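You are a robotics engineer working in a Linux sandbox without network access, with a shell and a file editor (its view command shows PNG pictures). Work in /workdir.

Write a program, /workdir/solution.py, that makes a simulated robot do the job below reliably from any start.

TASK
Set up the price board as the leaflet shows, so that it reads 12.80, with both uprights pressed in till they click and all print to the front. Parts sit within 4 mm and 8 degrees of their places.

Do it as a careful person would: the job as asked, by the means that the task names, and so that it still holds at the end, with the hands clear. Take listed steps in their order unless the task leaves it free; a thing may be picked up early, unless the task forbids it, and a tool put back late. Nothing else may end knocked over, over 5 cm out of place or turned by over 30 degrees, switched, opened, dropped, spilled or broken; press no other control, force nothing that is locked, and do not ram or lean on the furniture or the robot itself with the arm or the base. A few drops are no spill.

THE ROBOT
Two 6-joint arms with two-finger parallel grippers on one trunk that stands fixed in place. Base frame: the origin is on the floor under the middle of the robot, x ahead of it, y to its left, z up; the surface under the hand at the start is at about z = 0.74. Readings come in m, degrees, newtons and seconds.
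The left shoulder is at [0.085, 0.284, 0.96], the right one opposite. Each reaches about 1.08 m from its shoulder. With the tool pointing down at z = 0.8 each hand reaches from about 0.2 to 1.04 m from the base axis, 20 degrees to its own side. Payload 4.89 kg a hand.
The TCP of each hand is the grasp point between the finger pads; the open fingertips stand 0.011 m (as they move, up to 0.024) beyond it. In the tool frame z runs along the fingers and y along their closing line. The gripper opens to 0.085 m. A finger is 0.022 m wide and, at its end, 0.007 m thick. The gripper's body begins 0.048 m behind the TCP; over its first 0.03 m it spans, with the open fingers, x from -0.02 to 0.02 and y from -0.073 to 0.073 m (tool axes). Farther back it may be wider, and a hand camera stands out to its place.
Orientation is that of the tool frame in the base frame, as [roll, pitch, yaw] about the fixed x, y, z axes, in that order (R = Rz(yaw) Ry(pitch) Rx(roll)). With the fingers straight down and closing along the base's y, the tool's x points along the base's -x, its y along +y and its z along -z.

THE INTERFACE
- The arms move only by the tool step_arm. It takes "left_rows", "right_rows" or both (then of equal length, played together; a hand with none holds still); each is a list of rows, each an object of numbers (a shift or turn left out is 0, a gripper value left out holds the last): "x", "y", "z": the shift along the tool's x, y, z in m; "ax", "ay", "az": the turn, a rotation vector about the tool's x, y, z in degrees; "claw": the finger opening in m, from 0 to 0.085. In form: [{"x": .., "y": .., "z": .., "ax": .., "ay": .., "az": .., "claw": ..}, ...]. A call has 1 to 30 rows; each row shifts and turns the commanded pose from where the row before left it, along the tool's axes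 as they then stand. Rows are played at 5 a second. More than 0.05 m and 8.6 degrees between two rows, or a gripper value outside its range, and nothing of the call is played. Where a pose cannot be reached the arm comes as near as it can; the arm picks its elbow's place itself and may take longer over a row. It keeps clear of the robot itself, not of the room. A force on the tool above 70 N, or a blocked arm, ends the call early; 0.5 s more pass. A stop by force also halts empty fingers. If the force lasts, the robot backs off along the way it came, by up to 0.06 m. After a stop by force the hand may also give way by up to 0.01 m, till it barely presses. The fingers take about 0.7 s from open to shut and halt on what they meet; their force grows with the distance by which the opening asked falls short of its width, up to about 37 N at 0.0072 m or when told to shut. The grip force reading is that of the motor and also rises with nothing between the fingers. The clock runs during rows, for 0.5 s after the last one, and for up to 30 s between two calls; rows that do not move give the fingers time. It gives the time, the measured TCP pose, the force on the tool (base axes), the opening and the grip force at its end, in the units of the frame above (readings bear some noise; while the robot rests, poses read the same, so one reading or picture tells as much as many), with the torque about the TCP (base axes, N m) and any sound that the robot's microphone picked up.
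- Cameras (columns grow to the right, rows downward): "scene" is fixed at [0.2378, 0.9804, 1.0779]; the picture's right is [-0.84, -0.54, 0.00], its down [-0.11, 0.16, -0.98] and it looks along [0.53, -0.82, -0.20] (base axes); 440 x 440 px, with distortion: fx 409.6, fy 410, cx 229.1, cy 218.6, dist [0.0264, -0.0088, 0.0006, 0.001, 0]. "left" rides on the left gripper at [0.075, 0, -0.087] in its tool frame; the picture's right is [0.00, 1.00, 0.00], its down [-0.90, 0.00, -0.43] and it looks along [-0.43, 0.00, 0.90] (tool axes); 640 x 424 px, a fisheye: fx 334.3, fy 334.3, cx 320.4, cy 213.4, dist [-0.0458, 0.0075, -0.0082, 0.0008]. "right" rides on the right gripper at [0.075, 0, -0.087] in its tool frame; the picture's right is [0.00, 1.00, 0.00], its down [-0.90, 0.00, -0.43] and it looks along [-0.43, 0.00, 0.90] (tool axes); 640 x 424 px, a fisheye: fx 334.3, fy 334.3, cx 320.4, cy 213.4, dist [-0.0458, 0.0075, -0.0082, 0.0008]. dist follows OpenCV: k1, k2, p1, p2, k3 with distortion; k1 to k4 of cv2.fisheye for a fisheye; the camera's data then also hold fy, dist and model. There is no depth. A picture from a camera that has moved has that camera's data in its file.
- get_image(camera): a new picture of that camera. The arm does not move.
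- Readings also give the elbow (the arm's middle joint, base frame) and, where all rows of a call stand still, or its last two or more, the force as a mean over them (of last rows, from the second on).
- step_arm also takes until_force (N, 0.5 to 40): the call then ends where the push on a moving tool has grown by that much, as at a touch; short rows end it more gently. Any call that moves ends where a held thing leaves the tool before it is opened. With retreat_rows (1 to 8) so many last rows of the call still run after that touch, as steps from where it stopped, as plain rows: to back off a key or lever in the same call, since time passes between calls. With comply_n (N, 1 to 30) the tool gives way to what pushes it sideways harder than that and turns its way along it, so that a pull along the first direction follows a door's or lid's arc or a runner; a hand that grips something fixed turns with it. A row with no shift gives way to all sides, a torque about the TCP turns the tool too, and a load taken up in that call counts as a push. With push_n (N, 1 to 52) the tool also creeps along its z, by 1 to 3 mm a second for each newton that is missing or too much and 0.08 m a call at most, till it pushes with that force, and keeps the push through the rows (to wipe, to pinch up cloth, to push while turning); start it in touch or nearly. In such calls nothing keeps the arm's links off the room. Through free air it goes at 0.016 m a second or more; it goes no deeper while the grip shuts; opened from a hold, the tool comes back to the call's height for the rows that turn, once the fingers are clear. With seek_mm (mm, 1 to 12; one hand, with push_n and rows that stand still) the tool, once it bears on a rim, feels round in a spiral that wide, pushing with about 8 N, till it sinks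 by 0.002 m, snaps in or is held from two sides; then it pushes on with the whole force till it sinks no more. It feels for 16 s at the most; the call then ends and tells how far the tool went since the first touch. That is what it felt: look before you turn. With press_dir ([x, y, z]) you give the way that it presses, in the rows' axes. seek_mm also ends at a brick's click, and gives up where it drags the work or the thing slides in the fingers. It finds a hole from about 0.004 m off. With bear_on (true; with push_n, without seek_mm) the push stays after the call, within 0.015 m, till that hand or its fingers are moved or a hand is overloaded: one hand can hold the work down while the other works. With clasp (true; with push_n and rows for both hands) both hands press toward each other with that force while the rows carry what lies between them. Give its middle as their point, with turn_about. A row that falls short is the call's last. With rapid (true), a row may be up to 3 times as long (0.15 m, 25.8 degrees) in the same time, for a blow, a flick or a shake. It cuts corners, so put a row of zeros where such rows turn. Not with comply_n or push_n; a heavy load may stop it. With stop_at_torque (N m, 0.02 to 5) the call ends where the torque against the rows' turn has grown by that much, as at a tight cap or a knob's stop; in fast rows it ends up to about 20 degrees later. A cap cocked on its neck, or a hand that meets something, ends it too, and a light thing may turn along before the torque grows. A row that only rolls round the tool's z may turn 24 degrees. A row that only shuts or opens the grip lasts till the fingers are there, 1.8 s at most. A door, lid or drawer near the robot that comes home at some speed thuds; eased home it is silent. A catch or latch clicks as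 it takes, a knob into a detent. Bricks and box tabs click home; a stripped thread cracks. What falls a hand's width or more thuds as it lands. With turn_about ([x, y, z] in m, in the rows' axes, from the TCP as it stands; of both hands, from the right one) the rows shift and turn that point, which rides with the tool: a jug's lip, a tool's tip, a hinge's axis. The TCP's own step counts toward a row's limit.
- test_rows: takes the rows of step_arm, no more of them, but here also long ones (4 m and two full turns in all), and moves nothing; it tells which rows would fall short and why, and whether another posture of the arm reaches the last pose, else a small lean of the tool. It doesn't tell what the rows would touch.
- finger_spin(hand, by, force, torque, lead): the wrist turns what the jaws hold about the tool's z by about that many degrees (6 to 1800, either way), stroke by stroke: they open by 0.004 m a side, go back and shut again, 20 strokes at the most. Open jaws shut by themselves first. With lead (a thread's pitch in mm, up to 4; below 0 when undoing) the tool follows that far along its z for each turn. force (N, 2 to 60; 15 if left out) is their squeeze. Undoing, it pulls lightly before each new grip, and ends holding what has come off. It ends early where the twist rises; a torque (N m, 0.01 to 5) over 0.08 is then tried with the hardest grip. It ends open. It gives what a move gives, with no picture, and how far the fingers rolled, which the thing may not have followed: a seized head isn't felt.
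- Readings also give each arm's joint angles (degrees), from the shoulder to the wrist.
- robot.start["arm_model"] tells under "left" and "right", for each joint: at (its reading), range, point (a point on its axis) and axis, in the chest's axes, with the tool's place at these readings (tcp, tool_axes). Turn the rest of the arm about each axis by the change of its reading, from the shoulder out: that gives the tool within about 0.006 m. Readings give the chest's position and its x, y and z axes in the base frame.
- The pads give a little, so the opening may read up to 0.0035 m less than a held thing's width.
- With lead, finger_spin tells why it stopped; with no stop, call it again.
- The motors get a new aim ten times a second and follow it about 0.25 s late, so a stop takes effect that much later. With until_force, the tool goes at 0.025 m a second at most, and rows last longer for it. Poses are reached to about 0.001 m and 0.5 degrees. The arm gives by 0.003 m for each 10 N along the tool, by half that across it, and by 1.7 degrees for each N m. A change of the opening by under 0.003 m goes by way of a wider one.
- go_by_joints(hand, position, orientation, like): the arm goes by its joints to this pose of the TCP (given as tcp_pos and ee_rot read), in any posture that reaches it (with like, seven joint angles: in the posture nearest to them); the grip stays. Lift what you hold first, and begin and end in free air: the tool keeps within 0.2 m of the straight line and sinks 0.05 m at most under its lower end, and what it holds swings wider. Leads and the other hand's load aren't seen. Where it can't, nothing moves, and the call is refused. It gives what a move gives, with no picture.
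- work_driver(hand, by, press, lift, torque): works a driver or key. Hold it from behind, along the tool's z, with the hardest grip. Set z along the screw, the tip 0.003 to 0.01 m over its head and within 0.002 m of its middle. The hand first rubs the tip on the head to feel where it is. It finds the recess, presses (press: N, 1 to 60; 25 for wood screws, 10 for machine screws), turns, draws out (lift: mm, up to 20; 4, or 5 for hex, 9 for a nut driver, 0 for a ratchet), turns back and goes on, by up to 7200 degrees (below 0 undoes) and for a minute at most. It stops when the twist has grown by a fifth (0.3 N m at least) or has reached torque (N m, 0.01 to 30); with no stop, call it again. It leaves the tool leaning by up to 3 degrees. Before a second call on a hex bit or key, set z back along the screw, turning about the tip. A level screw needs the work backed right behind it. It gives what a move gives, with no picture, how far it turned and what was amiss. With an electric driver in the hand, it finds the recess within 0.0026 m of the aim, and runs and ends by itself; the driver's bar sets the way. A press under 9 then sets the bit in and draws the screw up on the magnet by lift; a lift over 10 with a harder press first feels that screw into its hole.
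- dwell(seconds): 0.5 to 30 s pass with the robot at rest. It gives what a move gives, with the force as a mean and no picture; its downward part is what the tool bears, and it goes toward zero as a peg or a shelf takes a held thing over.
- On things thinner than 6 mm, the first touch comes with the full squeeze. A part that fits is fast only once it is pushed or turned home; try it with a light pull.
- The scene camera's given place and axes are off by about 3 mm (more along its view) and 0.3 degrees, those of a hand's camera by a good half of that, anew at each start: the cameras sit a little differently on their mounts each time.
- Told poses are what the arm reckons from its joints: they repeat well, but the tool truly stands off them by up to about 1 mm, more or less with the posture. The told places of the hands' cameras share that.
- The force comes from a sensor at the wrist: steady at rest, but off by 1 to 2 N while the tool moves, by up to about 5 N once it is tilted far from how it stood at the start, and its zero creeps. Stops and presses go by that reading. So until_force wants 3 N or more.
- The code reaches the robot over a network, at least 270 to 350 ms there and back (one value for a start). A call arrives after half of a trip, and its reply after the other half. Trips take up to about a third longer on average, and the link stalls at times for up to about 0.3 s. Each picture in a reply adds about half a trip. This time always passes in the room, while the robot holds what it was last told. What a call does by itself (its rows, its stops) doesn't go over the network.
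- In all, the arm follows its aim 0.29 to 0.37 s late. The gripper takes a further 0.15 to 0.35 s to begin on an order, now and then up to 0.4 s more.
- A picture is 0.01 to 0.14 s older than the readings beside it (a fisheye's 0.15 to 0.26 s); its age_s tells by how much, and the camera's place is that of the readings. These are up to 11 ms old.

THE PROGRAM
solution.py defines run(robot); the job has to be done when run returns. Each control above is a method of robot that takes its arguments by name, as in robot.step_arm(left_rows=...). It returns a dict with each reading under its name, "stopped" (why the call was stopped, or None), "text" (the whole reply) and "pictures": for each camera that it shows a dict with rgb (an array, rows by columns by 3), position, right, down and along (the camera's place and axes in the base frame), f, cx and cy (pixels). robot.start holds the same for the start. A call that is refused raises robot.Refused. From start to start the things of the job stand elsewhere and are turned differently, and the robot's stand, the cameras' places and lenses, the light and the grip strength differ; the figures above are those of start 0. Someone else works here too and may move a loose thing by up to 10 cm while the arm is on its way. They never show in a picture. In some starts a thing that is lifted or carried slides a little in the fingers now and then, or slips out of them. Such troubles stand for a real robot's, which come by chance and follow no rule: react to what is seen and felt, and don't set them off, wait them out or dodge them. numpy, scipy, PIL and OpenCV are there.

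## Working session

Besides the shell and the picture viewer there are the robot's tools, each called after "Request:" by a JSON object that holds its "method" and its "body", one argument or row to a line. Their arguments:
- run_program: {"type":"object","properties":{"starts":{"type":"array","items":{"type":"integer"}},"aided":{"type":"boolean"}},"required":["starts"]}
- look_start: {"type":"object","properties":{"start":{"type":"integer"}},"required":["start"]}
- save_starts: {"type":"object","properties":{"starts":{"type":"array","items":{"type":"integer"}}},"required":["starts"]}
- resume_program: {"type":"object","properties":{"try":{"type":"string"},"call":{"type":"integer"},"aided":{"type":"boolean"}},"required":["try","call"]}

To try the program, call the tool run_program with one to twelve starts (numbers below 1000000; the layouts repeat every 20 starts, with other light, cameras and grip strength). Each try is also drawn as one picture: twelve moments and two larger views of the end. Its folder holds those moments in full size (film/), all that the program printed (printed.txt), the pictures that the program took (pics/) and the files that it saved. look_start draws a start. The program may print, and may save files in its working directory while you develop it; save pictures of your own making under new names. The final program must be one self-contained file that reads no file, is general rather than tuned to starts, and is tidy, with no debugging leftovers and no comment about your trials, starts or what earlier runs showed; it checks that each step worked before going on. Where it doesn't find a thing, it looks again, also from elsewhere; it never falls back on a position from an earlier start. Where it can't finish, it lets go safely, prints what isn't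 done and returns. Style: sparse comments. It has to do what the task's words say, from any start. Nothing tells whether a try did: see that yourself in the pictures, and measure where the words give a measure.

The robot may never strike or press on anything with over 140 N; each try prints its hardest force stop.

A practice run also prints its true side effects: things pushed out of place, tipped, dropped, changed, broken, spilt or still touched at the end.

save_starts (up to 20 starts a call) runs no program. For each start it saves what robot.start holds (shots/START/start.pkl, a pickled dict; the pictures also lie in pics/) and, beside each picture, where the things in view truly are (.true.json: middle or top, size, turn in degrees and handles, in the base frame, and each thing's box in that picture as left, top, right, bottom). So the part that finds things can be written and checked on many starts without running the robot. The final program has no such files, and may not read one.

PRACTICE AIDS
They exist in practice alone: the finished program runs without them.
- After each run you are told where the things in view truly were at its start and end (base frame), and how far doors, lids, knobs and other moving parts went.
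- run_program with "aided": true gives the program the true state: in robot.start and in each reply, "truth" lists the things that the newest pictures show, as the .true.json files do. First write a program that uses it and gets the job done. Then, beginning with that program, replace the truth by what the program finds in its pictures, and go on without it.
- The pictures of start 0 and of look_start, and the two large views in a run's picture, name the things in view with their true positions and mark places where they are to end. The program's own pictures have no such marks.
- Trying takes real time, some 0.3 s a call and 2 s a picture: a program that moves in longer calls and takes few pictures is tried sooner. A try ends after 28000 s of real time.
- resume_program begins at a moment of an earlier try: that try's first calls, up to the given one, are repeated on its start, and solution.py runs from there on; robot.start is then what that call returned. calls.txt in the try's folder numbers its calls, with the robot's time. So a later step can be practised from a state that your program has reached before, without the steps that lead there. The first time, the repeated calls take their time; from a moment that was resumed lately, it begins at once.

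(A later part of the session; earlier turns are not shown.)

```bash
cd /workdir && cat src/f_table.py src/e_robot.py
```

```text
# ---------------------------------------------------------------- the table and what stands on it

FACING = -90.0
ALL_YAWS, RACK_YAWS = np.arange(0, 360, 3.0), np.arange(FACING - 40, FACING + 41, 2.0)
ON_TABLE = (5, 5, 0.3, 0.05, 0.05, 2)
CAMERA_PLAY = (0.7, 0.15)
WRIST_RADIUS = 0.062
RAIL_HOME = (0, -108, 8)


class Thing:
    """Something whose pose is kept relative to what carries it: a rack, the base, a hand, or None."""

    def __init__(self, name, shape, carrier=None, offset=None):
        self.name, self.shape, self.carrier, self.offset = name, shape, carrier, offset
        self.lost = self.fallen = False
        self.marks = list(MARKS.get(shape, ()))
        self.sightings = None
        self.surveyed = None
        self.misses = []

    @property
    def pose(self):
        return self.offset if self.carrier is None else self.carrier.pose @ self.offset

    @pose.setter
    def pose(self, pose):
        self.offset = pose if self.carrier is None else inv(self.carrier.pose) @ pose

    def pass_to(self, carrier):
        pose, self.carrier = self.pose, carrier
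        self.pose = pose

    def lose(self):
        self.pass_to(None)
        self.lost = True

    def prints(self):
        return [] if self.shape in MARKS else self.marks

    def credit(self, body, views):
        """How well a body that was fitted to these views stands for this part; 0 if it doesn't."""
        scores = [likeness(mark, view, body.pose) for mark in self.prints() for view in views if self.sightings is None]
        shown = max((score for score in scores if score is not None), default=0.4)
        sure = body.match >= 0.42 and shown > 0.3 and body.seen >= (6 if shown > 0.6 else 15)
        return body.seen * body.match * (0.5 + shown) * sure


class Table:
    """Where things are, as last seen, and how to get about between them."""

    def __init__(self, rig):
        self.rig = rig
        self.z = 0.74
        self.edge = None
        self.doubts = []
        self.frame = []
        self.rng = np.random.default_rng(0)
        self.base, self.rail = Thing('base', BASE), Thing('top rail', RAIL)
        self.figure_rack, self.frame_rack = Thing('figure rack', FIGURE_RACK), Thing('frame rack', FRAME_RACK)
        self.tiles = [Thing('figure tile', TILE, self.figure_rack, at(*place, 10)) for place in RACK_PLACES[:6]]
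        self.star = Thing('star', STAR, self.figure_rack, at(*RACK_PLACES[7], 10))
        self.unit = Thing('unit tile', UNIT, self.figure_rack, at(*RACK_PLACES[8], 10))
        self.uprights = [Thing('upright', UPRIGHT, self.frame_rack, at(x, 107, 10)) for x in (-50, 50)]
        self.name_panel = Thing('name panel', NAME_PANEL, self.frame_rack, at(0, 30, 8))
        self.offer_panel = Thing('offer panel', OFFER_PANEL, self.frame_rack, at(0, -45, 8))
        self.things = [self.base, self.figure_rack, self.frame_rack, self.rail, self.star, self.unit, self.name_panel,
                       self.offer_panel] + self.tiles + self.uprights
        self.patterns = {self.base: (BASE_PATTERN, ALL_YAWS, 0.5), self.rail: (RAIL_PATTERN, ALL_YAWS[:60], 0.5),
                         self.frame_rack: (FRAME_RACK_PATTERN, RACK_YAWS, 0.4),
                         self.figure_rack: (FIGURE_RACK_PATTERN, RACK_YAWS, 0.3)}

    def on(self, carrier):
        return [t for t in self.things if t.carrier is carrier]

    def known(self):
        return [t for t in self.things
                if not t.lost and t.offset is not None and getattr(t.carrier, 'offset', True) is not None]

    def solids(self, but=()):
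        return [(t.pose, t.shape) for t in self.known() if t not in but]

    def middle(self):
        """The spot between the racks where the board is built."""
        y = (self.figure_rack.pose[1, 3] + self.frame_rack.pose[1, 3]) / 2
        return np.array([max(self.edge + 0.15, 0.66), y, self.z])

    def holds(self, points):
        """Which points are over the part of the table that the hands can work on."""
        return (points[..., 0] > self.edge - 0.01) & (points[..., 0] < 1.2) & (np.abs(points[..., 1] - self.middle()[1]) < 0.62)

    def survey(self):
        rig = self.rig
        views = [rig.look(hand, rig.robot.start['pictures'][hand.name]) for hand in rig.hands]
        for eye_x, aim_x, eye_y, aim_y in ((0.42, 0.76, 0.3, 0.25), (0.66, 1.05, 0.2, 0.12), (0.52, 0.7, 0.2, 0.0),
                                           (0.64, 1.0, 0.45, 0.5)):
            goals = {hand: rig.viewpoint(hand, (eye_x, hand.side * eye_y, 1.16), (aim_x, hand.side * aim_y, self.z))
                     for hand in rig.hands}
            rig.move({hand: [shift(z=max(1.04 - hand.aim[2, 3], 0)) @ hand.aim, goal] for hand, goal in goals.items()})
            views += [rig.look(hand) for hand in rig.hands]
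            if len(views) >= 6 and all(self.find(t, views) for t in (self.base, self.frame_rack, self.figure_rack)):
                self.edge = self.find_edge(views)
                if self.find(self.rail, views):
                    return
        raise Trouble('not every part was found')

    def find_edge(self, views):
        """The x of the table's front edge, between the racks."""
        racks = np.array([self.figure_rack.pose[:3, 3], self.frame_rack.pose[:3, 3]])
        sure = racks[:, 0].min() - 0.14
        xs, ys = np.arange(sure - 0.2, sure + 0.03, 0.002), racks[:, 1].mean() + np.linspace(-0.25, 0.25, 26)
        pale = colour_at(views, self.z, 'pale', np.stack(np.meshgrid(xs, ys, [self.z], indexing='ij'), -1)[:, :, 0])
        share = (pale > 0.5).mean(1)
        rise = share[8:] - share[:-8]
        if rise.max() < 0.3:
            return sure
        return min(sure, xs[4:-4][rise > 0.9 * rise.max()].max())

    def load(self, thing):
        """The parts that are seen as one with a thing: all that stand in a rack, or the frame on the base."""
        return self.frame if thing is self.base else self.on(thing)

    def laden(self, thing):
        shape = Shape().add(thing.shape, (0, 0, 0))
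        for part in self.load(thing):
            shape.add(part.shape, part.offset[:3, 3] / MM)
        return shape

    def measure(self, views, bodies, camera_play=CAMERA_PLAY, rounds=3):
        """Fits the bodies of a {thing: body} dict; whatever else is known may hide them. Nothing is stored."""
        rest = self.solids(but=[part for thing in bodies for part in (thing, *self.load(thing))])
        views = [copy.copy(view) for view in views]
        for view in views:
            view.screens = view.screens + rest
        fit(views, list(bodies.values()), camera_play if len(views) > 1 else (0, 0), rounds)
        return views

    def steady_base(self):
        """The base for a fit in which little of it shows: held near where it was last seen from above."""
        return Body(self.laden(self.base), self.base.surveyed, (0.8, 0.8, 0.3, 0.1, 0.1, 0.3), reach=4)

    def floor(self, thing, pose):
        on_rack = thing is self.rail and np.all(np.abs(apply(inv(self.frame_rack.pose), pose[:3, 3])[:2]) < 0.14)
        return self.z + RAIL_HOME[2] * MM * on_rack

    def find(self, thing, views, near=None):
        """Searches the pictures for something that lies on the table."""
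        pattern, yaws, least = self.patterns[thing]
        best, found = 0.0, None
        for score, pose in search(views, self.z, pattern, yaws, near, count=4 if thing is self.rail else 1):
            stray = thing is self.rail and (pose[0, 3] < self.edge
                                            or BASE.distance(apply(inv(self.base.pose), pose[:3, 3])) < 0.005)
            if score > 0.3 * least and not stray:
                pose[2, 3] = self.floor(thing, pose)
                body = Body(self.laden(thing), pose, ON_TABLE, reach=10)
                self.measure(views, {thing: body})
                if body.match > (0.38 if score > least else 0.62) and score + body.match > best:
                    best, found = score + body.match, body.pose
        if found is not None:
            thing.pose = thing.surveyed = found
        return found is not None

    def confirm(self, thing, views):
        """Refines the pose of something that lies on the table, if it is still where it was."""
        body = Body(self.laden(thing), thing.pose, ON_TABLE, inv(thing.pose) @ shift(*apply(thing.pose, thing.shape.middle)))
        self.measure(views, {thing: body})
        if body.match > 0.55 and body.seen >= 15:
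            thing.pose = thing.surveyed = body.pose
            return True
        return False

    def overlook(self, hand, point, bearings=(0,), height=0.36):
        """A picture of this point from above, or None if the hand can't get there."""
        for back, bearing in itertools.product((0.18, 0.3, 0.42), bearings):
            eye = point + turn(z=bearing)[:3, :3] @ (-back, 0, height)
            if self.visit(hand, self.rig.viewpoint(hand, eye, point, bearing)):
                return self.rig.look(hand)
        return None

    def locate(self, thing, hand):
        """Looks for the thing round where it was last seen, then from other sides and farther off."""
        views = []
        for bearing, height in ((0, 0.36), (-35, 0.36), (35, 0.36), (0, 0.46)):
            views += filter(None, [self.overlook(hand, thing.pose[:3, 3], (bearing, 0), height)])
            if views and self.find(thing, views, thing.pose[:3, 3] if len(views) < 3 else None):
                return
        raise Trouble(f'the {thing.name} was not found again')

    def room(self, hand, pose, width=None, but=(), arms=True, sagging=False):
        """How far the gripper, its load and the wrist are from the table, the things and the other arm."""
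        load, other = self.on(hand), self.rig.other(hand)
        moving = [(pose, gripper_shape(max(hand.width, hand.claw) if width is None else width))]
        moving += [(pose @ t.offset, t.shape) for t in load if t not in but]
        moving += [(shift(z=-sag(pose, T, shape)) @ T, shape) for T, shape in moving[1:] if sagging]
        solids = self.solids(but=load + list(but)) + self.doubts + [(self.figure_rack.pose, LEAFLET_ZONE)]
        solids += [(other.pose, gripper_shape(other.width))] * arms
        points, wrist = np.vstack([apply(T, shape.skin) for T, shape in moving]), hand.wrist(pose)
        gaps = [points[:, 2].min() - self.z] + [gap(*a, *b) for a in moving for b in solids]
        from_wrist = [wrist[:, 2].min() - self.z] + [shape.distance(apply(inv(T), wrist)).min() for T, shape in solids]
        if arms:
            other_wrist = other.wrist(other.pose)
            from_wrist += [cdist(points, other_wrist).min(), cdist(wrist, other_wrist).min() - WRIST_RADIUS - 0.02]
        return min(min(gaps), min(from_wrist) - WRIST_RADIUS)

    def passable(self, hand, poses, need, **options):
        """Whether the hand gets along these poses with this much room."""
        start = (poses[0] is hand.aim or hand.reaches(poses[0])) and self.room(hand, poses[0], **options) >= need
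        way = start and hand.follow(poses, 0.03)
        return bool(way) and all(self.room(hand, T, **options) >= need for T in way)

    def route(self, hand, goal):
        """The lowest clear way to the goal: up, across and down, else a detour. None if there is none."""
        if not hand.reaches(goal) or self.room(hand, goal) < 0.001:
            return None
        tight = min(0.008, self.room(hand, hand.aim), self.room(hand, goal)) - 0.002
        low = min(hand.aim[2, 3], goal[2, 3])
        heights = np.arange(low, max(low + 0.1, 1.26), 0.04)
        for ample, lean, height, flip in lattice((True, False), (0, 0.8), heights, (False, True)):
            first, last = (shift(*max(height - T[2, 3], 0) * np.array([-lean * (T[0, 3] > 0.85), 0, 1])) @ T
                           for T in (hand.aim, goal))
            across = [first] + [shift(*(first[:3, 3] + last[:3, 3]) / 2) @ DOWN] * flip + [last]
            legs = [hand.follow(poses, 0.035) for poses in ([hand.aim, first], across, [last, goal])]
            wide = 0.028 if ample else 0.012
            if all(legs) and all(self.room(hand, T, sagging=ample) >= wide for T in across + legs[1]) \
                    and all(self.room(hand, T) >= tight for T in legs[0] + legs[2]):
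                return across + [goal]
        return self.detour(hand, goal)

    def detour(self, hand, goal):
        """Grows random clear ways from the hand and from the goal till two of them can be joined."""
        trees = [[([T], self.room(hand, T))] for T in (hand.aim, goal)]
        for lap in range(400):
            tree, others = trees[lap % 2], trees[1 - lap % 2]
            way, room = tree[-1 - min(int(self.rng.exponential(3)), len(tree) - 1)]
            size = self.rng.choice((0.15, 0.4, 1))
            step = shift(*size * self.rng.normal((-0.02, 0, 0.04), 0.06)) @ way[-1]
            step = step @ twist(size * self.rng.normal((0, 0, -0.03, 0, 0, 0), (0, 0, 0.02, 0.25, 0.25, 0.6)))
            roomy = min(self.room(hand, step), 0.02) if hand.reaches(step) else -1
            if roomy < min(room, 0.015) or step[2, 3] > 1.3 or not self.passable(hand, [way[-1], step], min(room, 0.015) - 0.002):
                continue
            tree.append((way + [step], roomy))
            rest, room = min(others, key=lambda other: np.dot(apart(step, other[0][-1]), (1, 0.003)) - 10 * min(other[1], 0.02))
            if min(room, roomy) > 0.012 and self.passable(hand, [step, rest[-1]], 0.012):
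                return ((rest + [step] + way[::-1]) if lap % 2 else (way + [step] + rest[::-1]))[1:]
        return None

    def drive(self, hand, way):
        """Tells whether the hand got to the end of the way. It backs off if it was stopped."""
        if not way:
            return False
        if self.rig.go(hand, *way) or apart(hand.pose, way[-1])[0] > 0.012:
            self.rig.go(hand, at(z=50) @ hand.aim)
            return False
        return True

    def visit(self, hand, goal):
        """Takes the hand to the goal if it can get there; the other hand makes way if it is empty."""
        other = self.rig.other(hand)
        if not hand.reaches(goal) or self.room(hand, goal, arms=False) < 0.001:
            return False
        way = self.route(hand, goal)
        if not way and not other.holds and not self.parked(other) and self.drive(other, self.route(other, self.parking(other))):
            way = self.route(hand, goal)
        return self.drive(hand, way)

    def travel(self, hand, goal, claw=None):
        if claw is not None:
            hand.claw = claw
        if not self.visit(hand, goal):
            raise Trouble(f'no clear way for the {hand.name} hand')

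    def arrange(self, goals):
        """Takes both hands, open, to these poses; the one whose way is clear goes first."""
        for hand in sorted(goals, key=lambda hand: self.route(hand, goals[hand]) is None):
            self.travel(hand, goals[hand], OPEN)

    def parking(self, hand):
        return shift(0.5, self.middle()[1] + 0.42 * hand.side, 1.1) @ DOWN

    def parked(self, hand):
        return apart(hand.aim, self.parking(hand))[0] < 0.02

    def park(self, hand):
        if not self.parked(hand):
            self.travel(hand, self.parking(hand))

# ---------------------------------------------------------------- the robot

OPEN = 0.085
UPPER_ARM, FOREARM, ARM_OFFSET, WRIST_LINK, WRIST_TO_TCP = 0.425, 0.392, 0.134, 0.1, 0.242


class Trouble(Exception):
    """A step did not work."""


class Dropped(Trouble):
    """A part has left the fingers."""


class Hand:
    def __init__(self, name, start):
        self.name = name
        self.side = 1 if name == 'left' else -1
        self.read(start)
        self.aim = self.pose
        self.claw = OPEN
        self.holds = 0.0
        self.mount = inv(self.pose) @ camera_pose(start['pictures'][name])
        self.mend = np.eye(4)
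        self.mends = []
        model = start['arm_model'][name]
        self.shoulder = np.add(start['chest position'], model['point'][0])
        self.limits = np.delete(np.array(model['range'], float), 2, axis=0) + (4, -4)
        self.limits[2, 0], self.limits[4] = 14, (15, 165)

    def read(self, reply):
        self.pose = shift(*reply[self.name + '_tcp_pos']) @ turn(*reply[self.name + '_ee_rot'])
        self.force = np.array(reply[self.name + '_contact_force'])
        self.width = reply[self.name + '_width']

    def lag(self):
        """What has to be added to a pose for the arm to get there."""
        return inv(self.pose) @ self.aim

    def rows(self, path):
        steps = [untwist(inv(A) @ B) / np.repeat([1, DEG], 3) for A, B in zip(path, path[1:])]
        return [dict(zip(('x', 'y', 'z', 'ax', 'ay', 'az', 'claw'), map(float, (*step, self.claw)))) for step in steps]

    @contextlib.contextmanager
    def supposing(self, pose):
        saved, self.pose = self.pose, pose
        try:
            yield
        finally:
            self.pose = saved

    def calibrate(self, picture):
        """Corrects the camera's told place by where it sees its own open fingers."""
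        view, fingers = View(picture), Body(open_fingers_shape(), self.pose, reach=12)
        fit([view], [fingers], (2.0, 0.25), rounds=3)
        if fingers.match > 0.6:
            self.mends.append(untwist(inv(camera_pose(picture)) @ view.pose))
            self.mend = twist(np.median(self.mends, axis=0))

    def posture(self, tools):
        """The six joint angles at these poses of the tool, and the corners from the elbow to the wrist."""
        mirror = np.array([1, self.side, 1])
        x, z = tools[..., :3, 0] * mirror, tools[..., :3, 2] * mirror
        wrist = (tools[..., :3, 3] - self.shoulder) * mirror - WRIST_TO_TCP * z
        radius = np.maximum(np.hypot(wrist[..., 0], wrist[..., 1]), ARM_OFFSET)
        heading = np.arctan2(wrist[..., 1], wrist[..., 0]) + np.arcsin(ARM_OFFSET / radius)
        ahead = np.stack([np.cos(heading), np.sin(heading), 0 * heading], -1)
        aside = np.cross(UP, ahead)
        link = np.cross(z, aside)
        link /= np.linalg.norm(link, axis=-1, keepdims=True) + 1e-12
        end = wrist - WRIST_LINK * link
        far, high = dot(end, ahead), end[..., 2]
        stretch = (far ** 2 + high ** 2 - UPPER_ARM ** 2 - FOREARM ** 2) / (2 * UPPER_ARM * FOREARM)
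        bend = np.arccos(np.clip(stretch, -1, 1)) - np.maximum(stretch - 1, 0)
        lift = np.arctan2(far, high) - np.arctan2(FOREARM * np.sin(bend), UPPER_ARM + FOREARM * np.cos(bend))
        pitch = (lift + bend + np.arctan2(link[..., 2], dot(link, ahead)) + 76 * DEG) % (2 * np.pi) - 76 * DEG
        swing, roll = np.arccos(np.clip(-dot(z, aside), -1, 1)), np.arctan2(-dot(x, np.cross(link, z)), -dot(x, link))
        elbow = UPPER_ARM * (np.sin(lift)[..., None] * ahead + np.cos(lift)[..., None] * UP)
        corners = np.stack([elbow, end + ARM_OFFSET * aside, end, wrist], -2) * mirror + self.shoulder
        return np.stack([-heading, lift, bend, pitch, swing, roll], -1) / DEG, corners

    def excess(self, joints):
        return np.maximum(self.limits[:, 0] - joints, joints - self.limits[:, 1]).max(-1)

    def reaches(self, tools):
        """Which of these poses the arm takes without nearing a limit, stretching out or flipping."""
        return self.excess(self.posture(tools)[0]) < 0

    def follow(self, poses, step):
        """The poses on the way from the first of these to the last; None if the arm can't follow them.
        If it starts beyond a limit, it may not get any farther beyond."""
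        way = np.array([T for A, B in zip(poses, poses[1:]) for T in between(A, B, step, 15)])
        joints = self.posture(np.vstack([[poses[0]], way]))[0]
        excess = self.excess(joints)
        return list(way) if excess.max() <= max(excess[0], 0) and np.abs(np.diff(joints, axis=0)).max() < 60 else None

    def wrist(self, tool):
        """Points along the forearm and the wrist."""
        corners = self.posture(tool)[1]
        return np.vstack([np.linspace(a, b, n) for a, b, n in zip(corners, corners[1:], (8, 4, 3))])


def between(A, B, step, spin):
    """Poses on the straight way from A to B, B included."""
    way = B[:3, 3] - A[:3, 3]
    swing = untwist(inv(A) @ B)[3:]
    n = int(max(1, np.ceil(np.linalg.norm(way) / step - 1e-6), np.ceil(np.linalg.norm(swing) / DEG / spin - 1e-6)))
    return [shift(*way * i / n) @ A @ twist(np.r_[0, 0, 0, swing * i / n]) for i in range(1, n + 1)]


class Rig:
    def __init__(self, robot):
        self.robot = robot
        self.left, self.right = self.hands = [Hand(name, robot.start) for name in ('left', 'right')]
        self.reply = robot.start
        self.clicked = False

    def other(self, hand):
        return self.left if hand is self.right else self.right

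    def take(self, reply):
        self.reply = reply
        for hand in self.hands:
            hand.read(reply)
        self.clicked |= any('heard' in line and ('snap' in line or 'click' in line) for line in reply['text'].split('\n'))

    def check_holds(self):
        for hand in self.hands:
            if hand.width < 0.5 * hand.holds:
                raise Dropped(f'a part slipped out of the {hand.name} hand')

    def play(self, paths, **options):
        """Plays lists of poses, one for each hand named. Returns why it was stopped, or None."""
        while any(paths.values()):
            paths = {hand: between(hand.aim, path[0], 0.049, 8.5) + path[1:] if path else [hand.aim]
                     for hand, path in paths.items()}
            length = min(max(map(len, paths.values())), 30)
            played = {hand: ([hand.aim] + path + path[-1:] * length)[:length + 1] for hand, path in paths.items()}
            paths = {hand: path[length:] for hand, path in paths.items()}
            self.take(self.robot.step_arm(**{hand.name + '_rows': hand.rows(path) for hand, path in played.items()}, **options))
            stopped = self.reply['stopped']
            for hand, path in played.items():
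                off = apart(path[-1], hand.pose)[0]
                if stopped and "row's line" in stopped:
                    fine = [T for A, B in zip(path, path[1:]) for T in between(A, B, 0.0002, 0.2)]
                    hand.aim = min(fine, key=lambda T: np.linalg.norm((T - hand.pose)[:3] * [0.1, 0.1, 0.1, 1]))
                else:
                    hand.aim = hand.pose if stopped or off > 0.004 + 0.0004 * np.linalg.norm(hand.force) else path[-1]
                stopped = stopped or ('the arm fell short' if off > 0.025 else None)
            self.check_holds()
            if stopped:
                return stopped
        return None

    def move(self, routes, step=0.045, spin=8.0, settle=2, **options):
        paths = {}
        for hand, route in routes.items():
            legs = [between(A, B, step, spin) + [B] for A, B in zip([hand.aim] + list(route), route)
                    if not np.allclose(A, B)]
            paths[hand] = sum(legs, [])[:-1] + [route[-1]] * (settle if legs else max(settle, 1))
        return self.play(paths, **options)

    def go(self, hand, *route, claw=None, **options):
        if claw is not None:
            hand.claw = claw
        return self.move({hand: route}, **options)

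    def grip(self, hand, claw):
        self.go(hand, hand.aim, claw=claw, settle=1)

    def look(self, hand, picture=None):
        picture = picture or self.robot.get_image(camera=hand.name)['pictures'][hand.name]
        if hand.width > 0.084 and len(hand.mends) < 5:
            hand.calibrate(picture)
        screens = [(h.pose, gripper_shape(h.width)) for h in self.hands]
        return View(picture, camera_pose(picture) @ hand.mend, screens)

    def viewpoint(self, hand, eye, target, yaw=0.0):
        """The tool pose that puts the hand's camera at `eye`, looking at `target`."""
        along = np.subtract(target, eye) / np.linalg.norm(np.subtract(target, eye))
        right = turn(z=yaw)[:3, 1]
        right = right - along * (along @ right)
        right /= np.linalg.norm(right)
        T = shift(*eye)
        T[:3, :3] = np.c_[right, np.cross(along, right), along]
        return T @ inv(hand.mount)
```

```bash
cd /workdir && cat src/a_geom.py src/b_shapes.py
```

```text
"""Sets up the price board: tiles 1 2 8 0 and unit, two uprights, two panels, top rail, star."""
import contextlib
import copy
import dataclasses
import functools
import itertools

import cv2
import numpy as np
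from scipy.ndimage import gaussian_filter1d
from scipy.optimize import linear_sum_assignment
from scipy.spatial.distance import cdist
from scipy.spatial.transform import Rotation

MM = 0.001
DEG = np.pi / 180
UP = np.array([0.0, 0.0, 1.0])


# ---------------------------------------------------------------- poses (4 x 4 matrices)

def shift(x=0.0, y=0.0, z=0.0):
    T = np.eye(4)
    T[:3, 3] = x, y, z
    return T


def at(x=0.0, y=0.0, z=0.0):
    return shift(x * MM, y * MM, z * MM)


def turn(x=0.0, y=0.0, z=0.0):
    T = np.eye(4)
    T[:3, :3] = Rotation.from_euler('xyz', [x, y, z], degrees=True).as_matrix()
    return T


def twist(v):
    T = shift(*v[:3])
    T[:3, :3] = Rotation.from_rotvec(v[3:]).as_matrix()
    return T


def untwist(T):
    return np.r_[T[:3, 3], Rotation.from_matrix(T[:3, :3]).as_rotvec()]


def inv(T):
    return np.linalg.inv(T)


def apply(T, points):
    return np.asarray(points, float) @ T[:3, :3].T + T[:3, 3]


def dot(a, b):
    return (a * b).sum(-1)


def yaw_of(T):
    return np.arctan2(T[1, 0], T[0, 0]) / DEG


def wrap(angle, period=360.0):
    return (angle + period / 2) % period - period / 2


def planar(x, y, yaw, z):
    return shift(x, y, z) @ turn(z=yaw)


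def flat(T):
    return np.array([T[0, 3], T[1, 3], yaw_of(T)])


def apart(A, B):
    d = untwist(inv(A) @ B)
    return np.linalg.norm(d[:3]), np.linalg.norm(d[3:]) / DEG


def lattice(*axes):
    return list(itertools.product(*axes))


DOWN = turn(y=180)


# ---------------------------------------------------------------- shapes (mm; x to the right, y to the back, z up)

REDDER, YELLOWER, BLUER, ORANGER = (0.9, -0.6, -0.3), (0.45, 0.35, -0.8), (-0.8, 0.0, 0.8), (0.8, -0.2, -0.6)
DARKER, LIGHTER, ANY = (-0.33,) * 3, (0.33,) * 3, (0, 0, 0)
FAR = 0.06


class Shape:
    """Boxes that hide things, and edges to fit. An edge's tint is how its inner side differs from the outer;
    on an edge between two faces it holds only where one of them is turned away."""

    def __init__(self):
        self.boxes = np.zeros((0, 2, 3))
        self.edges = np.zeros((0, 2, 3))
        self.faces = np.zeros((0, 2, 3))
        self.inward = np.zeros((0, 3))
        self.tints = np.zeros((0, 3))

    def edge(self, a, b, inward=(0, 0, 0), tint=ANY, faces=((0, 0, 0),) * 2):
        self.edges = np.r_[self.edges, [np.array([a, b]) * MM]]
        self.faces = np.r_[self.faces, [faces]]
        self.inward = np.r_[self.inward, [inward]]
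        self.tints = np.r_[self.tints, [tint]]
        return self

    def rect(self, xs, ys, z, tint=ANY):
        for x, side in zip(sorted(xs), (1, -1)):
            self.edge((x, ys[0], z), (x, ys[1], z), (side, 0, 0), tint)
        for y, side in zip(sorted(ys), (1, -1)):
            self.edge((xs[0], y, z), (xs[1], y, z), (0, side, 0), tint)
        return self

    def solid(self, xs, ys, zs):
        self.boxes = np.r_[self.boxes, [np.sort(np.array([xs, ys, zs]), axis=1).T * MM]]
        return self

    def box(self, xs, ys, zs, tint=ANY, foot=True, top=True):
        ends = np.sort(np.array([xs, ys, zs], float), axis=1)
        for axis, i, j in itertools.product(range(3), (0, 1), (0, 1)):
            u, v = (axis + 1) % 3, (axis + 2) % 3
            points = np.zeros((2, 3))
            points[:, axis], points[:, u], points[:, v] = ends[axis], ends[u, i], ends[v, j]
            faces = np.eye(3)[[u, v]] * [[2 * i - 1], [2 * j - 1]]
            if (foot or faces[:, 2].min() >= 0) and (top or faces[:, 2].max() <= 0):
                self.edge(*points, -faces.sum(0), tint, faces)
        return self.solid(xs, ys, zs)

    def add(self, other, offset):
        self.boxes = np.r_[self.boxes, other.boxes + np.multiply(offset, MM)]
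        self.edges = np.r_[self.edges, other.edges + np.multiply(offset, MM)]
        for name in ('faces', 'inward', 'tints'):
            setattr(self, name, np.r_[getattr(self, name), getattr(other, name)])
        return self

    def distance(self, points):
        """Each point's distance from the nearest box, below 0 inside."""
        over = np.maximum(self.boxes[:, 0] - points[..., None, :], points[..., None, :] - self.boxes[:, 1])
        return (np.linalg.norm(np.maximum(over, 0), axis=-1) + np.minimum(over.max(-1), 0)).min(-1)

    def nearest(self, points):
        """The least distance of any of the points, FAR at most."""
        points = points[np.all((points > self.bounds[0] - FAR) & (points < self.bounds[1] + FAR), axis=1)]
        return self.distance(points).min(initial=FAR)

    def skin(self):
        """Points all over the boxes, closer together on the small ones."""
        found = [np.unique(self.edges.reshape(-1, 3), axis=0)]
        for low, high in self.boxes:
            spacing = np.clip(np.median(high - low) / 4, 0.006, 0.02)
            points = np.array(lattice(*[np.linspace(a, b, 2 + int((b - a) / spacing)) for a, b in zip(low, high)]))
            found.append(points[((points == low) | (points == high)).any(1)])
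        return np.vstack(found)

    def bounds(self):
        points = np.vstack([self.boxes.reshape(-1, 3), self.edges.reshape(-1, 3)])
        return np.array([points.min(0), points.max(0)])

    @property
    def middle(self):
        return self.bounds.mean(0)

    @property
    def size(self):
        return self.bounds[1] - self.bounds[0]

    def patches(self, size):
        """Middles, outward normals and areas of patches that cover the boxes."""
        found = []
        for box, axis, side in itertools.product(self.boxes, range(3), (0, 1)):
            counts = np.where(np.arange(3) == axis, 1, np.ceil((box[1] - box[0]) / size)).astype(int)
            steps = (box[1] - box[0]) / counts
            middles = box[0] + (np.array(list(np.ndindex(*counts))) + 0.5) * steps
            middles[:, axis] = box[side, axis]
            found += [(*m, *np.eye(3)[axis] * (2 * side - 1), steps.prod() / steps[axis]) for m in middles]
        found = np.array(found)
        return found[:, :3], found[:, 3:6], found[:, 6]

    def hides(self, eye, points):
        if not len(self.boxes) or not len(points):
            return np.zeros(len(points), bool)
        way = points - eye
        way[np.abs(way) < 1e-9] = 1e-9
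        t = (self.boxes + np.array([[0.02], [-0.02]]) * MM - eye) / way[:, None, None, :]
        enter, leave = t.min(2).max(2), t.max(2).min(2)
        return ((enter < leave) & (enter < 1) & (enter > 0)).any(1)


def gap(A, a, B, b):
    """The distance between the shapes a and b at the poses A and B, FAR at most."""
    T = inv(B) @ A
    if np.linalg.norm(apply(T, a.middle) - b.middle) > (np.linalg.norm(a.size) + np.linalg.norm(b.size)) / 2 + FAR:
        return FAR
    least = b.nearest(apply(T, a.skin))
    return least if least == FAR else min(least, a.nearest(apply(inv(T), b.skin)))


def span(middle, size):
    return middle - size / 2, middle + size / 2


def tip_depth(width):
    """How far the fingertips stand beyond the TCP."""
    return np.sqrt(0.057 ** 2 - (width / 2 - 0.006) ** 2) - 0.0327


def sag(tool, pose, shape):
    """How far a held part could slide down and still be in the fingers."""
    return np.clip(apply(pose, shape.skin)[:, 2].max() - apply(tool, (0, 0, 0.024))[2], 0, 0.11)


@functools.lru_cache(None)
def gripper_shape(width):
    half, tip = width / MM / 2, tip_depth(width) / MM
    s = Shape().solid((-39, 39), (-44, 44), (-250, -92)).solid((-22, 22), (-74, 74), (-100, -47))
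    s.solid((38, 95), (-20, 20), (-125, -81)).solid((-56, -30), (-17, 17), (-122, -81))
    for side in (-1, 1):
        s.solid((-11.5, 11.5), (side * half, side * (half + 9)), (tip - 22, tip + 0.5))
        s.solid((-11.5, 11.5), (side * half, side * (half + 15)), (tip - 45, tip - 12))
        s.solid((-20, 20), (side * (half * 0.6 + 1), side * (half + 36)), (-50, tip - 36))
    return s


def open_fingers_shape():
    s = Shape()
    for k in (-1, 1):
        s.edge((10.6, k * 44.45, -26.6), (10.6, k * 44.45, 10.1), (0, k, 0), LIGHTER)
        s.edge((10.6, k * 49.7, -26.6), (10.6, k * 49.7, -2), (0, -k, 0), LIGHTER)
        s.edge((10.6, k * 44.45, -26.6), (10.6, k * 49.7, -26.6), (0, 0, 1), LIGHTER)
        s.edge((10.6, k * 42.6, 10.1), (10.6, k * 49.7, 10.1), (0, 0, -1), DARKER)
        s.edge((10.6, k * 42.6, 10.1), (-10.6, k * 42.6, 10.1), (0, 0, -1), DARKER)
        s.edge((-10.6, k * 42.6, 10.1), (-10.6, k * 42.6, -26.6), (0, k, 0), DARKER)
    return s


PLATE_TOP, STRIP_Y, STRIP_TOP = 14, -40, 34
SLOTS = (-98.2, -52.1, 4.1, 50.2, 98.2)
SOCKET_X, SOCKET_Y, SOCKET_TOP, GROOVE_FOOT = 112.2, 35.4, 42, 68
RACK_PLACES = [(x, y) for y in (-110.3, -20.3, 69.7) for x in (-66, 0, 66)]


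def base_shape():
    s = Shape().solid(span(0, 266), span(0, 126), (0, PLATE_TOP - 0.5)).rect(span(0, 270), span(0, 129.8), 11.5, DARKER)
    s.box(span(0, 250.5), span(STRIP_Y, 18.2), (PLATE_TOP, STRIP_TOP), REDDER)
    s.box(span(-24, 9.1), span(STRIP_Y, 4.1), (STRIP_TOP, 48), YELLOWER, foot=False)
    for x in SLOTS:
        s.rect(span(x, 43.6), span(STRIP_Y, 7), STRIP_TOP, DARKER)
    for x in (-SOCKET_X, SOCKET_X):
        s.box(span(x, 36), span(SOCKET_Y, 30), (PLATE_TOP, SOCKET_TOP), foot=False)
        s.rect(span(x, 24.6), span(SOCKET_Y, 18.3), SOCKET_TOP, DARKER)
    return s


def plate_shape(width, height, tint):
    return Shape().box(span(0, width), span(0, 4), (0, height), tint)


def upright_shape():
    s = Shape().box(span(0, 20), span(0, 14), (2, 198), top=False)
    for k in (-1, 1):
        s.edge((-8.7, 6.7 * k, 199), (8.7, 6.7 * k, 199), faces=((0, k, 0), (0, 0, 1)))
        for y in (-2.3, 2.3):
            s.edge((10 * k, y, GROOVE_FOOT), (10 * k, y, 188), (0, -y, 0), DARKER, ((k, 0, 0), (-k, 0, 0)))
    return s


def rail_shape():
    return Shape().box(span(0, 256), span(0, 24), (0, 22)).rect(span(0, 28.6), span(0, 6.5), 22, DARKER)


def star_shape():
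    s = Shape().box(span(0, 24), span(0, 3), (0, 24), ORANGER, top=False)
    s.solid(span(0, 48), span(0, 3), (30, 82)).solid(span(0, 69), span(0, 3), span(56, 4))
    rim = [np.array([r * np.cos(k * np.pi / 14), 0, r * np.sin(k * np.pi / 14)])
           for k, r in zip(range(-4, 19), itertools.cycle((35.5, 30)))]
    for a, b in zip(rim, rim[1:]):
        inward = np.cross((0, -1, 0), b - a)
        s.edge(a + (0, 0, 56), b + (0, 0, 56), inward / np.linalg.norm(inward), ORANGER)
    return s


def figure_rack_shape():
    s = Shape().rect(span(0, 220), span(0, 280), 8).solid(span(0, 216), span(0, 276), (0, 6))
    for x, y in RACK_PLACES[1::3]:
        s.box(span(x, 188), span(y, 17), (8, 24), foot=False)
    return s


def frame_rack_shape():
    s = Shape().rect(span(0, 280), span(0, 290), 8, BLUER).solid(span(0, 276), span(0, 286), (0, 7))
    s.box(span(0, 160), span(107, 32), (8, 34), foot=False)
    for x, y in itertools.product((-70, 70), (-45, 30)):
        s.solid(span(x, 22), span(y, 16), (8, 22))
    return s


def leaflet_zone():
    """Where the leaflet may stand, from the figure rack."""
    s = Shape()
    for step in range(4):
        s.solid(span(0, 460), (200 + 35 * step, 450), (80 * step, 80 * step + 70))
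    return s


def arc(x, z, radius_x, radius_z, first=0, last=360):
    return [(x + radius_x * np.cos(a), z + radius_z * np.sin(a)) for a in np.linspace(first, last, 24) * DEG]


STROKES = {'0': [arc(0, 42, 11, 17.5)],
           '1': [[(-7, 52), (3, 59), (3, 25)]],
           '2': [arc(0, 50, 10, 9.5, 165, -30) + [(-10, 26), (11, 26)]],
           '4': [[(6, 25), (6, 59), (-11, 35), (13, 35)]],
           '7': [[(-11, 58), (11, 58), (-3, 25)]],
           '8': [arc(0, 51, 9.5, 8.5), arc(0, 34.5, 11, 10)]}

BASE, FIGURE_RACK, FRAME_RACK, LEAFLET_ZONE = base_shape(), figure_rack_shape(), frame_rack_shape(), leaflet_zone()
TILE, UNIT = plate_shape(40, 66, YELLOWER), plate_shape(40, 66, ANY)
NAME_PANEL, OFFER_PANEL = plate_shape(214, 74, ANY), plate_shape(214, 40, REDDER)
UPRIGHT, RAIL, STAR = upright_shape(), rail_shape(), star_shape()



@dataclasses.dataclass
class Mark:
    """Print or a recess that tells which way a part is turned: points on a face, and their log colours.
    A shiny groove has no colours of its own; it shows by not being plain."""
    points: np.ndarray
    normal: np.ndarray
    shades: np.ndarray = None


def face_points(middle, size):
    return np.array(lattice(*[np.linspace(*span(m, s), 1 + int(s / 1.2)) for m, s in zip(middle, size)])) * MM


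def recess(middle, size, patch_middle, patch_size, normal):
    """A dark hollow, looked for in a patch that lies well inside the face."""
    points = face_points(patch_middle, patch_size)
    inside = np.all(np.abs(points / MM - middle) <= np.divide(size, 2) + 0.01, axis=1)
    return Mark(points, normal, np.outer(inside, [-0.3] * 3))


MARKS = {UPRIGHT: [Mark(face_points((10 * k, 0, 162), (0, 8.5, 48)), np.array((k, 0, 0))) for k in (-1, 1)],
         RAIL: [recess((0, 0, 22), (28.6, 6.5, 0), (0, 0, 22), (42, 14, 0), UP)]
         + [recess((SOCKET_X * k, 0, 0), (22, 16, 0), (104 * k, 0, 0), (30, 10, 0), -UP) for k in (-1, 1)]}


def turnings(shape):
    """The ways in which a part may be turned with the same outline."""
    ways = {UPRIGHT: [turn(), turn(x=180)], RAIL: [turn(x=a) for a in (0, 90, 180, 270)], STAR: [turn(), turn(z=180)]}
    return [shift(*shape.middle) @ way @ shift(*-shape.middle)
            for way in ways.get(shape, [turn(), turn(x=180), turn(y=180), turn(z=180)])]
```

```bash
cd /workdir && cat src/g_base.py src/h_find.py
```

```text
# ---------------------------------------------------------------- bringing the base to the front, facing the robot

BASE_HALF = (0.135, 0.065)


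def floor_gap(places, obstacles):
    """For the base at each (x, y, yaw), its distance from the nearest of the (pose, half sizes) rectangles."""
    def outline(half):
        return np.array(frame_points(*half) + lattice(*zip(half, np.negative(half)))) @ [1, 1j]

    def distance(z, half):
        over = np.stack([np.abs(z.real), np.abs(z.imag)], -1) - half
        return (np.linalg.norm(np.maximum(over, 0), axis=-1) + np.minimum(over.max(-1), 0)).min(-1)

    places = np.asarray(places, float)
    middle, spin = places[..., :1] + 1j * places[..., 1:2], np.exp(1j * places[..., 2:] * DEG)
    least = np.full(places.shape[:-1], np.inf)
    for T, half in obstacles:
        other, other_spin = T[0, 3] + 1j * T[1, 3], np.exp(1j * yaw_of(T) * DEG)
        least = np.minimum(least, distance((middle + spin * outline(BASE_HALF) - other) / other_spin, half))
        least = np.minimum(least, distance((other + other_spin * outline(half) - middle) / spin, BASE_HALF))
    return least


class BaseMover:
    """The base is too heavy to lift by one hand, so it is dragged, and turned with the open fingers astride its strip."""

    def __init__(self, table):
        self.table, self.rig, self.base = table, table.rig, table.base
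        self.x = table.middle()[0]

    def obstacles(self, rail=True):
        t = self.table
        return [(t.figure_rack.pose, (0.11, 0.14)), (t.frame_rack.pose, (0.14, 0.145))] \
            + [(t.rail.pose, (0.128, 0.012))] * rail

    def places(self, xs, yaw):
        ys = np.arange(self.table.frame_rack.pose[1, 3], self.table.figure_rack.pose[1, 3], 0.01)
        return np.array(list(itertools.product(xs, ys, [yaw])))

    def stand(self):
        places = self.places([self.x], FACING)
        gaps = floor_gap(places, self.obstacles(rail=False))
        return places[gaps.argmax()], gaps.max()

    def in_place(self):
        (x, y, _), gap = self.stand()
        now = flat(self.base.pose)
        return abs(wrap(now[2] - FACING)) < 6 and -0.02 < now[0] - x < 0.025 and abs(now[1] - y) < 0.03 \
            and floor_gap(now, self.obstacles()) > min(gap - 0.01, 0.018)

    def plan(self, rail=True):
        """The next move's target (x, y, yaw), and the least clearance on the whole way to the stand."""
        now, (stand, _), obstacles = flat(self.base.pose), self.stand(), self.obstacles(rail)

        def cost(gaps):
            return 20 * np.maximum(0.022 - gaps, 0) + 100 * np.maximum(0.008 - gaps, 0)

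        def slide(A, B):
            A, B = np.broadcast_arrays(A, B)
            gaps = floor_gap(np.linspace(A, B, 9), obstacles)
            slack = np.maximum(0.022 - gaps[0], 0) * np.linspace(1, 0, 9).reshape((9,) + (1,) * (A.ndim - 1))
            return (gaps + slack).min(0), np.linalg.norm((B - A)[..., :2], axis=-1)

        goal, swing, least = np.r_[stand[:2], now[2]], wrap(FACING - now[2]), np.inf
        if abs(swing) >= 6:
            spots = np.vstack([now, self.places(np.arange(self.table.edge + 0.085, 0.8, 0.02), now[2])])
            spots = spots[spots[:, 0] < 0.8]
            swings = [s for s in (swing, swing - 360, swing + 360) if abs(s) < 210]
            gaps = np.array([floor_gap(np.linspace(spots, spots + (0, 0, s), 19), obstacles).min(0) for s in swings])
            ways = [np.linalg.norm(spots[:, :2] - p[:2], axis=1) for p in (now, stand)]
            costs = cost(gaps) + ways[0] + ways[1] + 0.12 * (ways[0] > 0) + 0.05 * (ways[1] > 0.015)
            k, i = np.unravel_index(costs.argmin(), costs.shape)
            goal, least = spots[i], gaps[k, i]
            least = min(least, slide(np.r_[goal[:2], FACING], stand)[0])
            if ways[0][i] == 0:
                return now + (0, 0, swings[k]), least
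        vias = np.vstack([goal, self.places(np.arange(self.x, max(now[0], self.x) + 0.03, 0.03), now[2])[::2]])
        (gap_1, way_1), (gap_2, way_2) = slide(now, vias), slide(vias, goal)
        gaps = np.minimum(gap_1, gap_2)
        i = np.argmin(cost(gaps) + way_1 + way_2 + 0.05 * (way_2 > 0) + 9 * (way_1 < 0.008))
        return vias[i], min(least, gaps[i])

    def rail_in_the_way(self):
        return self.plan()[1] < min(self.plan(rail=False)[1], 0.02) - 0.004 \
            or floor_gap(self.stand()[0], self.obstacles()) < min(self.stand()[1], 0.02) - 0.004

    def drag_grips(self, goal):
        """(cost, tool pose in the base's frame, width) of holds on the strip and on the sockets."""
        way = apply(inv(self.base.pose), np.r_[goal[:2], self.table.z])[:2]
        way /= np.linalg.norm(way)
        holds = [(x, STRIP_Y, 0, 0.018) for x in (0, -50, 50, -105, 105)]
        holds += [(x, SOCKET_Y, yaw, width) for x in (-SOCKET_X, SOCKET_X) for yaw, width in ((0, 0.03), (90, 0.036))]
        for (x, y, yaw, width), flip, tilt in itertools.product(holds, (0, 180), (0, -15, 15, -30, 30, -42, 42)):
            tips = at(x, y, PLATE_TOP + 2.5 + 11 * abs(np.sin(tilt * DEG))) @ turn(z=yaw + flip) @ DOWN @ turn(y=tilt)
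            lever = abs(x * way[1] - y * way[0])
            yield lever / 40 + (x * way[0] + y * way[1] < -60) + abs(tilt) / 40, tips @ shift(z=-tip_depth(width)), width + 0.024

    def fork_grips(self, goal):
        side = np.sign(goal[2] - yaw_of(self.base.pose))
        for flip in (0, 180):
            yield 0, at(0, STRIP_Y, 27.5) @ turn(z=flip - 90 - 33 * side) @ DOWN, OPEN

    def choose(self, grips, goal):
        """The best hand and grip that can take the base to the goal, with the tool's poses on the way."""
        now = flat(self.base.pose)
        count = 2 + int(max(np.linalg.norm(goal[:2] - now[:2]) / 0.02, abs(goal[2] - now[2]) / 5))
        path = [planar(*place, self.table.z) for place in np.linspace(now, goal, count)]
        options = [(cost + 0.2 * (self.base.pose @ grip)[0, 0] - hand.side * (self.base.pose @ grip)[1, 3], hand, grip, claw)
                   for (cost, grip, claw), hand in itertools.product(grips, self.rig.hands)]
        for _, hand, grip, claw in sorted(options, key=lambda option: option[0]):
            poses = [shift(z=0.05) @ path[0] @ grip] + [T @ grip for T in path]
            way = hand.reaches(poses[0]) and hand.follow(poses + [shift(z=0.05) @ poses[-1]], 0.12)
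            if way and all(self.table.room(hand, T, claw, but=[self.base], arms=False) > 0.002 for T in way[::2]):
                return hand, grip, claw, path
        return None

    def step(self):
        """One drag or turn."""
        table, rig, base = self.table, self.rig, self.base
        now, goal = flat(base.pose), self.plan()[0]
        turning = abs(goal[2] - now[2]) > 1
        for share in (1, 0.6, 0.3):
            part = now + (goal - now) * share + (0, 0, np.sign(goal[2] - now[2]) * 8 * turning)
            choice = self.choose(list((self.fork_grips if turning else self.drag_grips)(part)), part)
            if choice:
                break
        else:
            raise Trouble('the base is out of reach')
        hand, grip, claw, path = choice
        table.park(rig.other(hand))
        planned = base.pose
        table.travel(hand, shift(z=0.05) @ planned @ grip, claw)
        if not table.confirm(base, [rig.look(hand)]):
            table.locate(base, hand)
        off, twisted = apart(planned, base.pose)
        if off > 0.008 or twisted > 3 or apart(hand.aim, shift(z=0.05) @ planned @ grip)[0] > 0.01:
            return
        path = [T @ inv(planned) @ base.pose for T in path]
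        rig.go(hand, shift(z=0.03) @ base.pose @ grip)
        if not rig.go(hand, base.pose @ grip, until_force=6):
            if not turning:
                rig.grip(hand, 0.0)
            rig.play({hand: [T @ grip for T in path[1:] + path[-1:] * 2]})
            if turning:
                rig.go(hand, hand.aim @ turn(z=5 * np.sign(goal[2] - now[2])))
            else:
                rig.grip(hand, claw)
            base.pose = planar(*flat(hand.pose @ inv(grip)), table.z) @ turn(z=-2 * np.sign(goal[2] - now[2]) * turning)
        rig.go(hand, shift(z=0.05) @ hand.aim)
        if not table.confirm(base, [rig.look(hand)]):
            table.locate(base, hand)


# ---------------------------------------------------------------- finding a part that has fallen

class Finder:
    """Takes pictures of the table before a part is lifted, and finds the part by what has changed in them."""

    def __init__(self, table):
        self.table, self.rig = table, table.rig
        self.before, self.vacated = [], None

    def tour(self):
        views, middle = [], self.table.middle()
        for eye, aim, yaw in (((0.1, 0.38), (0.1, 0.1), -90), ((-0.22, 0.18), (0.08, 0.14), 0)):
            self.table.arrange({hand: self.rig.viewpoint(hand, middle + (eye[0], eye[1] * hand.side, 0.44),
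                                                         middle + (aim[0], aim[1] * hand.side, 0), yaw * hand.side)
                                for hand in self.rig.hands})
            views += [self.rig.look(hand) for hand in self.rig.hands]
        return views

    def remember(self, part):
        table = self.table
        self.before = self.tour()
        for thing in (table.base, table.figure_rack, table.frame_rack, table.rail):
            if thing.carrier is None and not thing.fallen and not table.confirm(thing, self.before):
                if not table.find(thing, self.before):
                    table.locate(thing, self.rig.left if thing is table.figure_rack else self.rig.right)
        self.vacated = part.pose, part.shape

    def close_views(self, pose, shape):
        """Three pictures of the shape at this pose, from near and from different sides."""
        table, views, sides = self.table, [], []
        target, points = apply(pose, shape.middle), apply(pose, shape.skin[::len(shape.skin) // 30]) + 0.004 * UP
        hands = sorted(self.rig.hands, key=lambda hand: hand.side * (table.middle()[1] - target[1]))
        stances = lattice((0.22, 0.3, 0.37), hands, (55, 75)) + lattice((0.25, 0.35, 0.45), hands, (40, 27))
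        for least, (distance, hand, rise), bearing in lattice((0.7, 0.35), stances, (0, -80, 80, -40, 40, -60, 60, -125, 125)):
            bearing *= hand.side
            side = turn(y=rise, z=bearing)[:3, 0]
            eye = target - distance * side
            hidden = np.any([solid.hides(apply(inv(T), eye), apply(inv(T), points)) for T, solid in table.solids()], axis=0)
            if hidden.mean() > 1 - least or any(side @ other > 0.93 for other in sides):
                continue
            goals = [self.rig.viewpoint(hand, eye, target, yaw) for yaw in (np.clip(bearing, -90, 90), 0)]
            if any(table.room(hand, goal, arms=False) > 0.012 and table.visit(hand, goal) for goal in goals):
                views.append(self.rig.look(hand))
                sides.append(side)
                if len(views) == 3:
                    break
        return views

    def rough_poses(self, part, views, likely):
        """The region score, and groups of poses near which the part may be, the most telling first."""
        table, shape, rng = self.table, part.shape, self.table.rng
        probes = [Probe(view, table.solids()) for view in views]
        changes = [change_map(probe, before, table.z, self.vacated) for probe, before in zip(probes, self.before)]
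        region, above = region_scorer(probes, changes, shape), support_scorer([], shape, table.z)
        groups = [np.array(poses) for poses in (likely[:1], likely[1:]) if poses]
        for _ in range(3):
            rest, starts = region_scorer(probes, changes, shape), fallen_poses(probes, changes, shape, table.z, table.holds, rng)
            if len(starts):
                poses = climb(lambda P: rest(P) + 0.002 * above(P), starts, 8, shape.middle, 60)[1]
                spots = carry(poses, shape.middle[None])[:, 0]
                groups.append(poses[np.linalg.norm(spots - spots[0], axis=1) < 0.05])
                changes = [change - np.maximum(change, 0) * covered(probe.view, poses[0], shape) for probe, change in zip(probes, changes)]
        edges, found = edge_scorer(probes, shape), []
        for group in groups:
            starts = np.vstack([group, scatter(np.repeat(group, 600 // len(group), axis=0), 3, shape.middle, rng)])
            scores, poses = climb(lambda P: edges(P) + 10 * region(P) + 0.3 * above(P).clip(-1, 0), starts, 2.5, shape.middle, 15, 8)
            if table.holds(apply(poses[0], shape.middle)):
                found.append((scores[0], np.vstack([poses, group])))
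        return region, [group for _, group in sorted(found, key=lambda item: -item[0])]

    def pin_down(self, part, views, region, poses, likely):
        """The body that best suits the near pictures, starting from these poses. At a likely pose a slot holds it."""
        table, shape, likely = self.table, part.shape, np.array(likely)
        near = [solid for solid in table.solids() if gap(poses[0], shape, *solid) < FAR]
        probes = [Probe(view, table.solids()) for view in views]
        looks, outline = part_scorer(probes, part, poses[0]), edge_scorer(probes, shape, 3)
        support = support_scorer(near, shape, table.z)

        def score(P):
            off = carry(P, shape.middle[None]) - carry(likely, shape.middle[None])[:, 0]
            slotted = (np.linalg.norm(off * (1, 1, 0.35), axis=-1) < 0.004).any(1)
            return looks(P) + 10 * region(P) + 1.5 * support(P) * ~slotted

        swings = 0.06 / np.hypot(np.roll(shape.size, 1), np.roll(shape.size, 2)) / DEG
        wide = scatter(np.repeat(poses[:1], 6000, axis=0), (8, 8, 8, *swings), shape.middle, table.rng)
        wide = climb(lambda P: outline(P) + 10 * region(P), wide, 6, shape.middle, 150)[1]
        close = scatter(np.repeat(poses, 1500 // len(poses), axis=0), 4, shape.middle, table.rng)
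        likely_near = [pose for pose in likely if gap(poses[0], shape, pose, shape) < 0.01]
        poses = climb(score, np.array([*poses, *likely_near, *wide[:20], *close]), 2.5, shape.middle, 40, 12)[1]
        body = Body(shape, poses[0], (2, 2, 2, 2, 2, 2), shift(*shape.middle), reach=4)
        return body, table.measure(views, {part: body})

    def seek(self, part, likely=()):
        """Finds the part. Near where it stood, or near one of the likely poses, it is taken to be turned as there."""
        table, shape = self.table, part.shape
        likely = [self.vacated[0], *likely]
        table.doubts = [(pose, shape) for pose in likely]
        region, groups = self.rough_poses(part, self.tour(), likely)
        results = []
        for group in groups:
            table.doubts = [(pose, shape) for pose in likely + [group[0]]]
            views = self.close_views(group[0], shape)
            if len(views) > 1:
                results.append(self.pin_down(part, views, region, group, likely))
                if results[-1][0].match > 0.75 and results[-1][0].seen > 30:
                    break
        body, views = max(results, key=lambda result: result[0].match * min(result[0].seen, 30), default=(None, None))
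        if not body or body.match < 0.6 or body.seen < 20:
            raise Trouble(f'the {part.name} fell and was not found again')
        part.pose, part.lost, part.fallen, table.doubts = body.pose, False, True, []
        part.sightings = [(view, body.pose) for view in views]
        for pose, way in lattice(likely, turnings(shape)):
            if np.all(np.less(apart(body.pose @ way, pose), (0.035, 12))):
                part.pose, part.sightings = body.pose @ way, None
```

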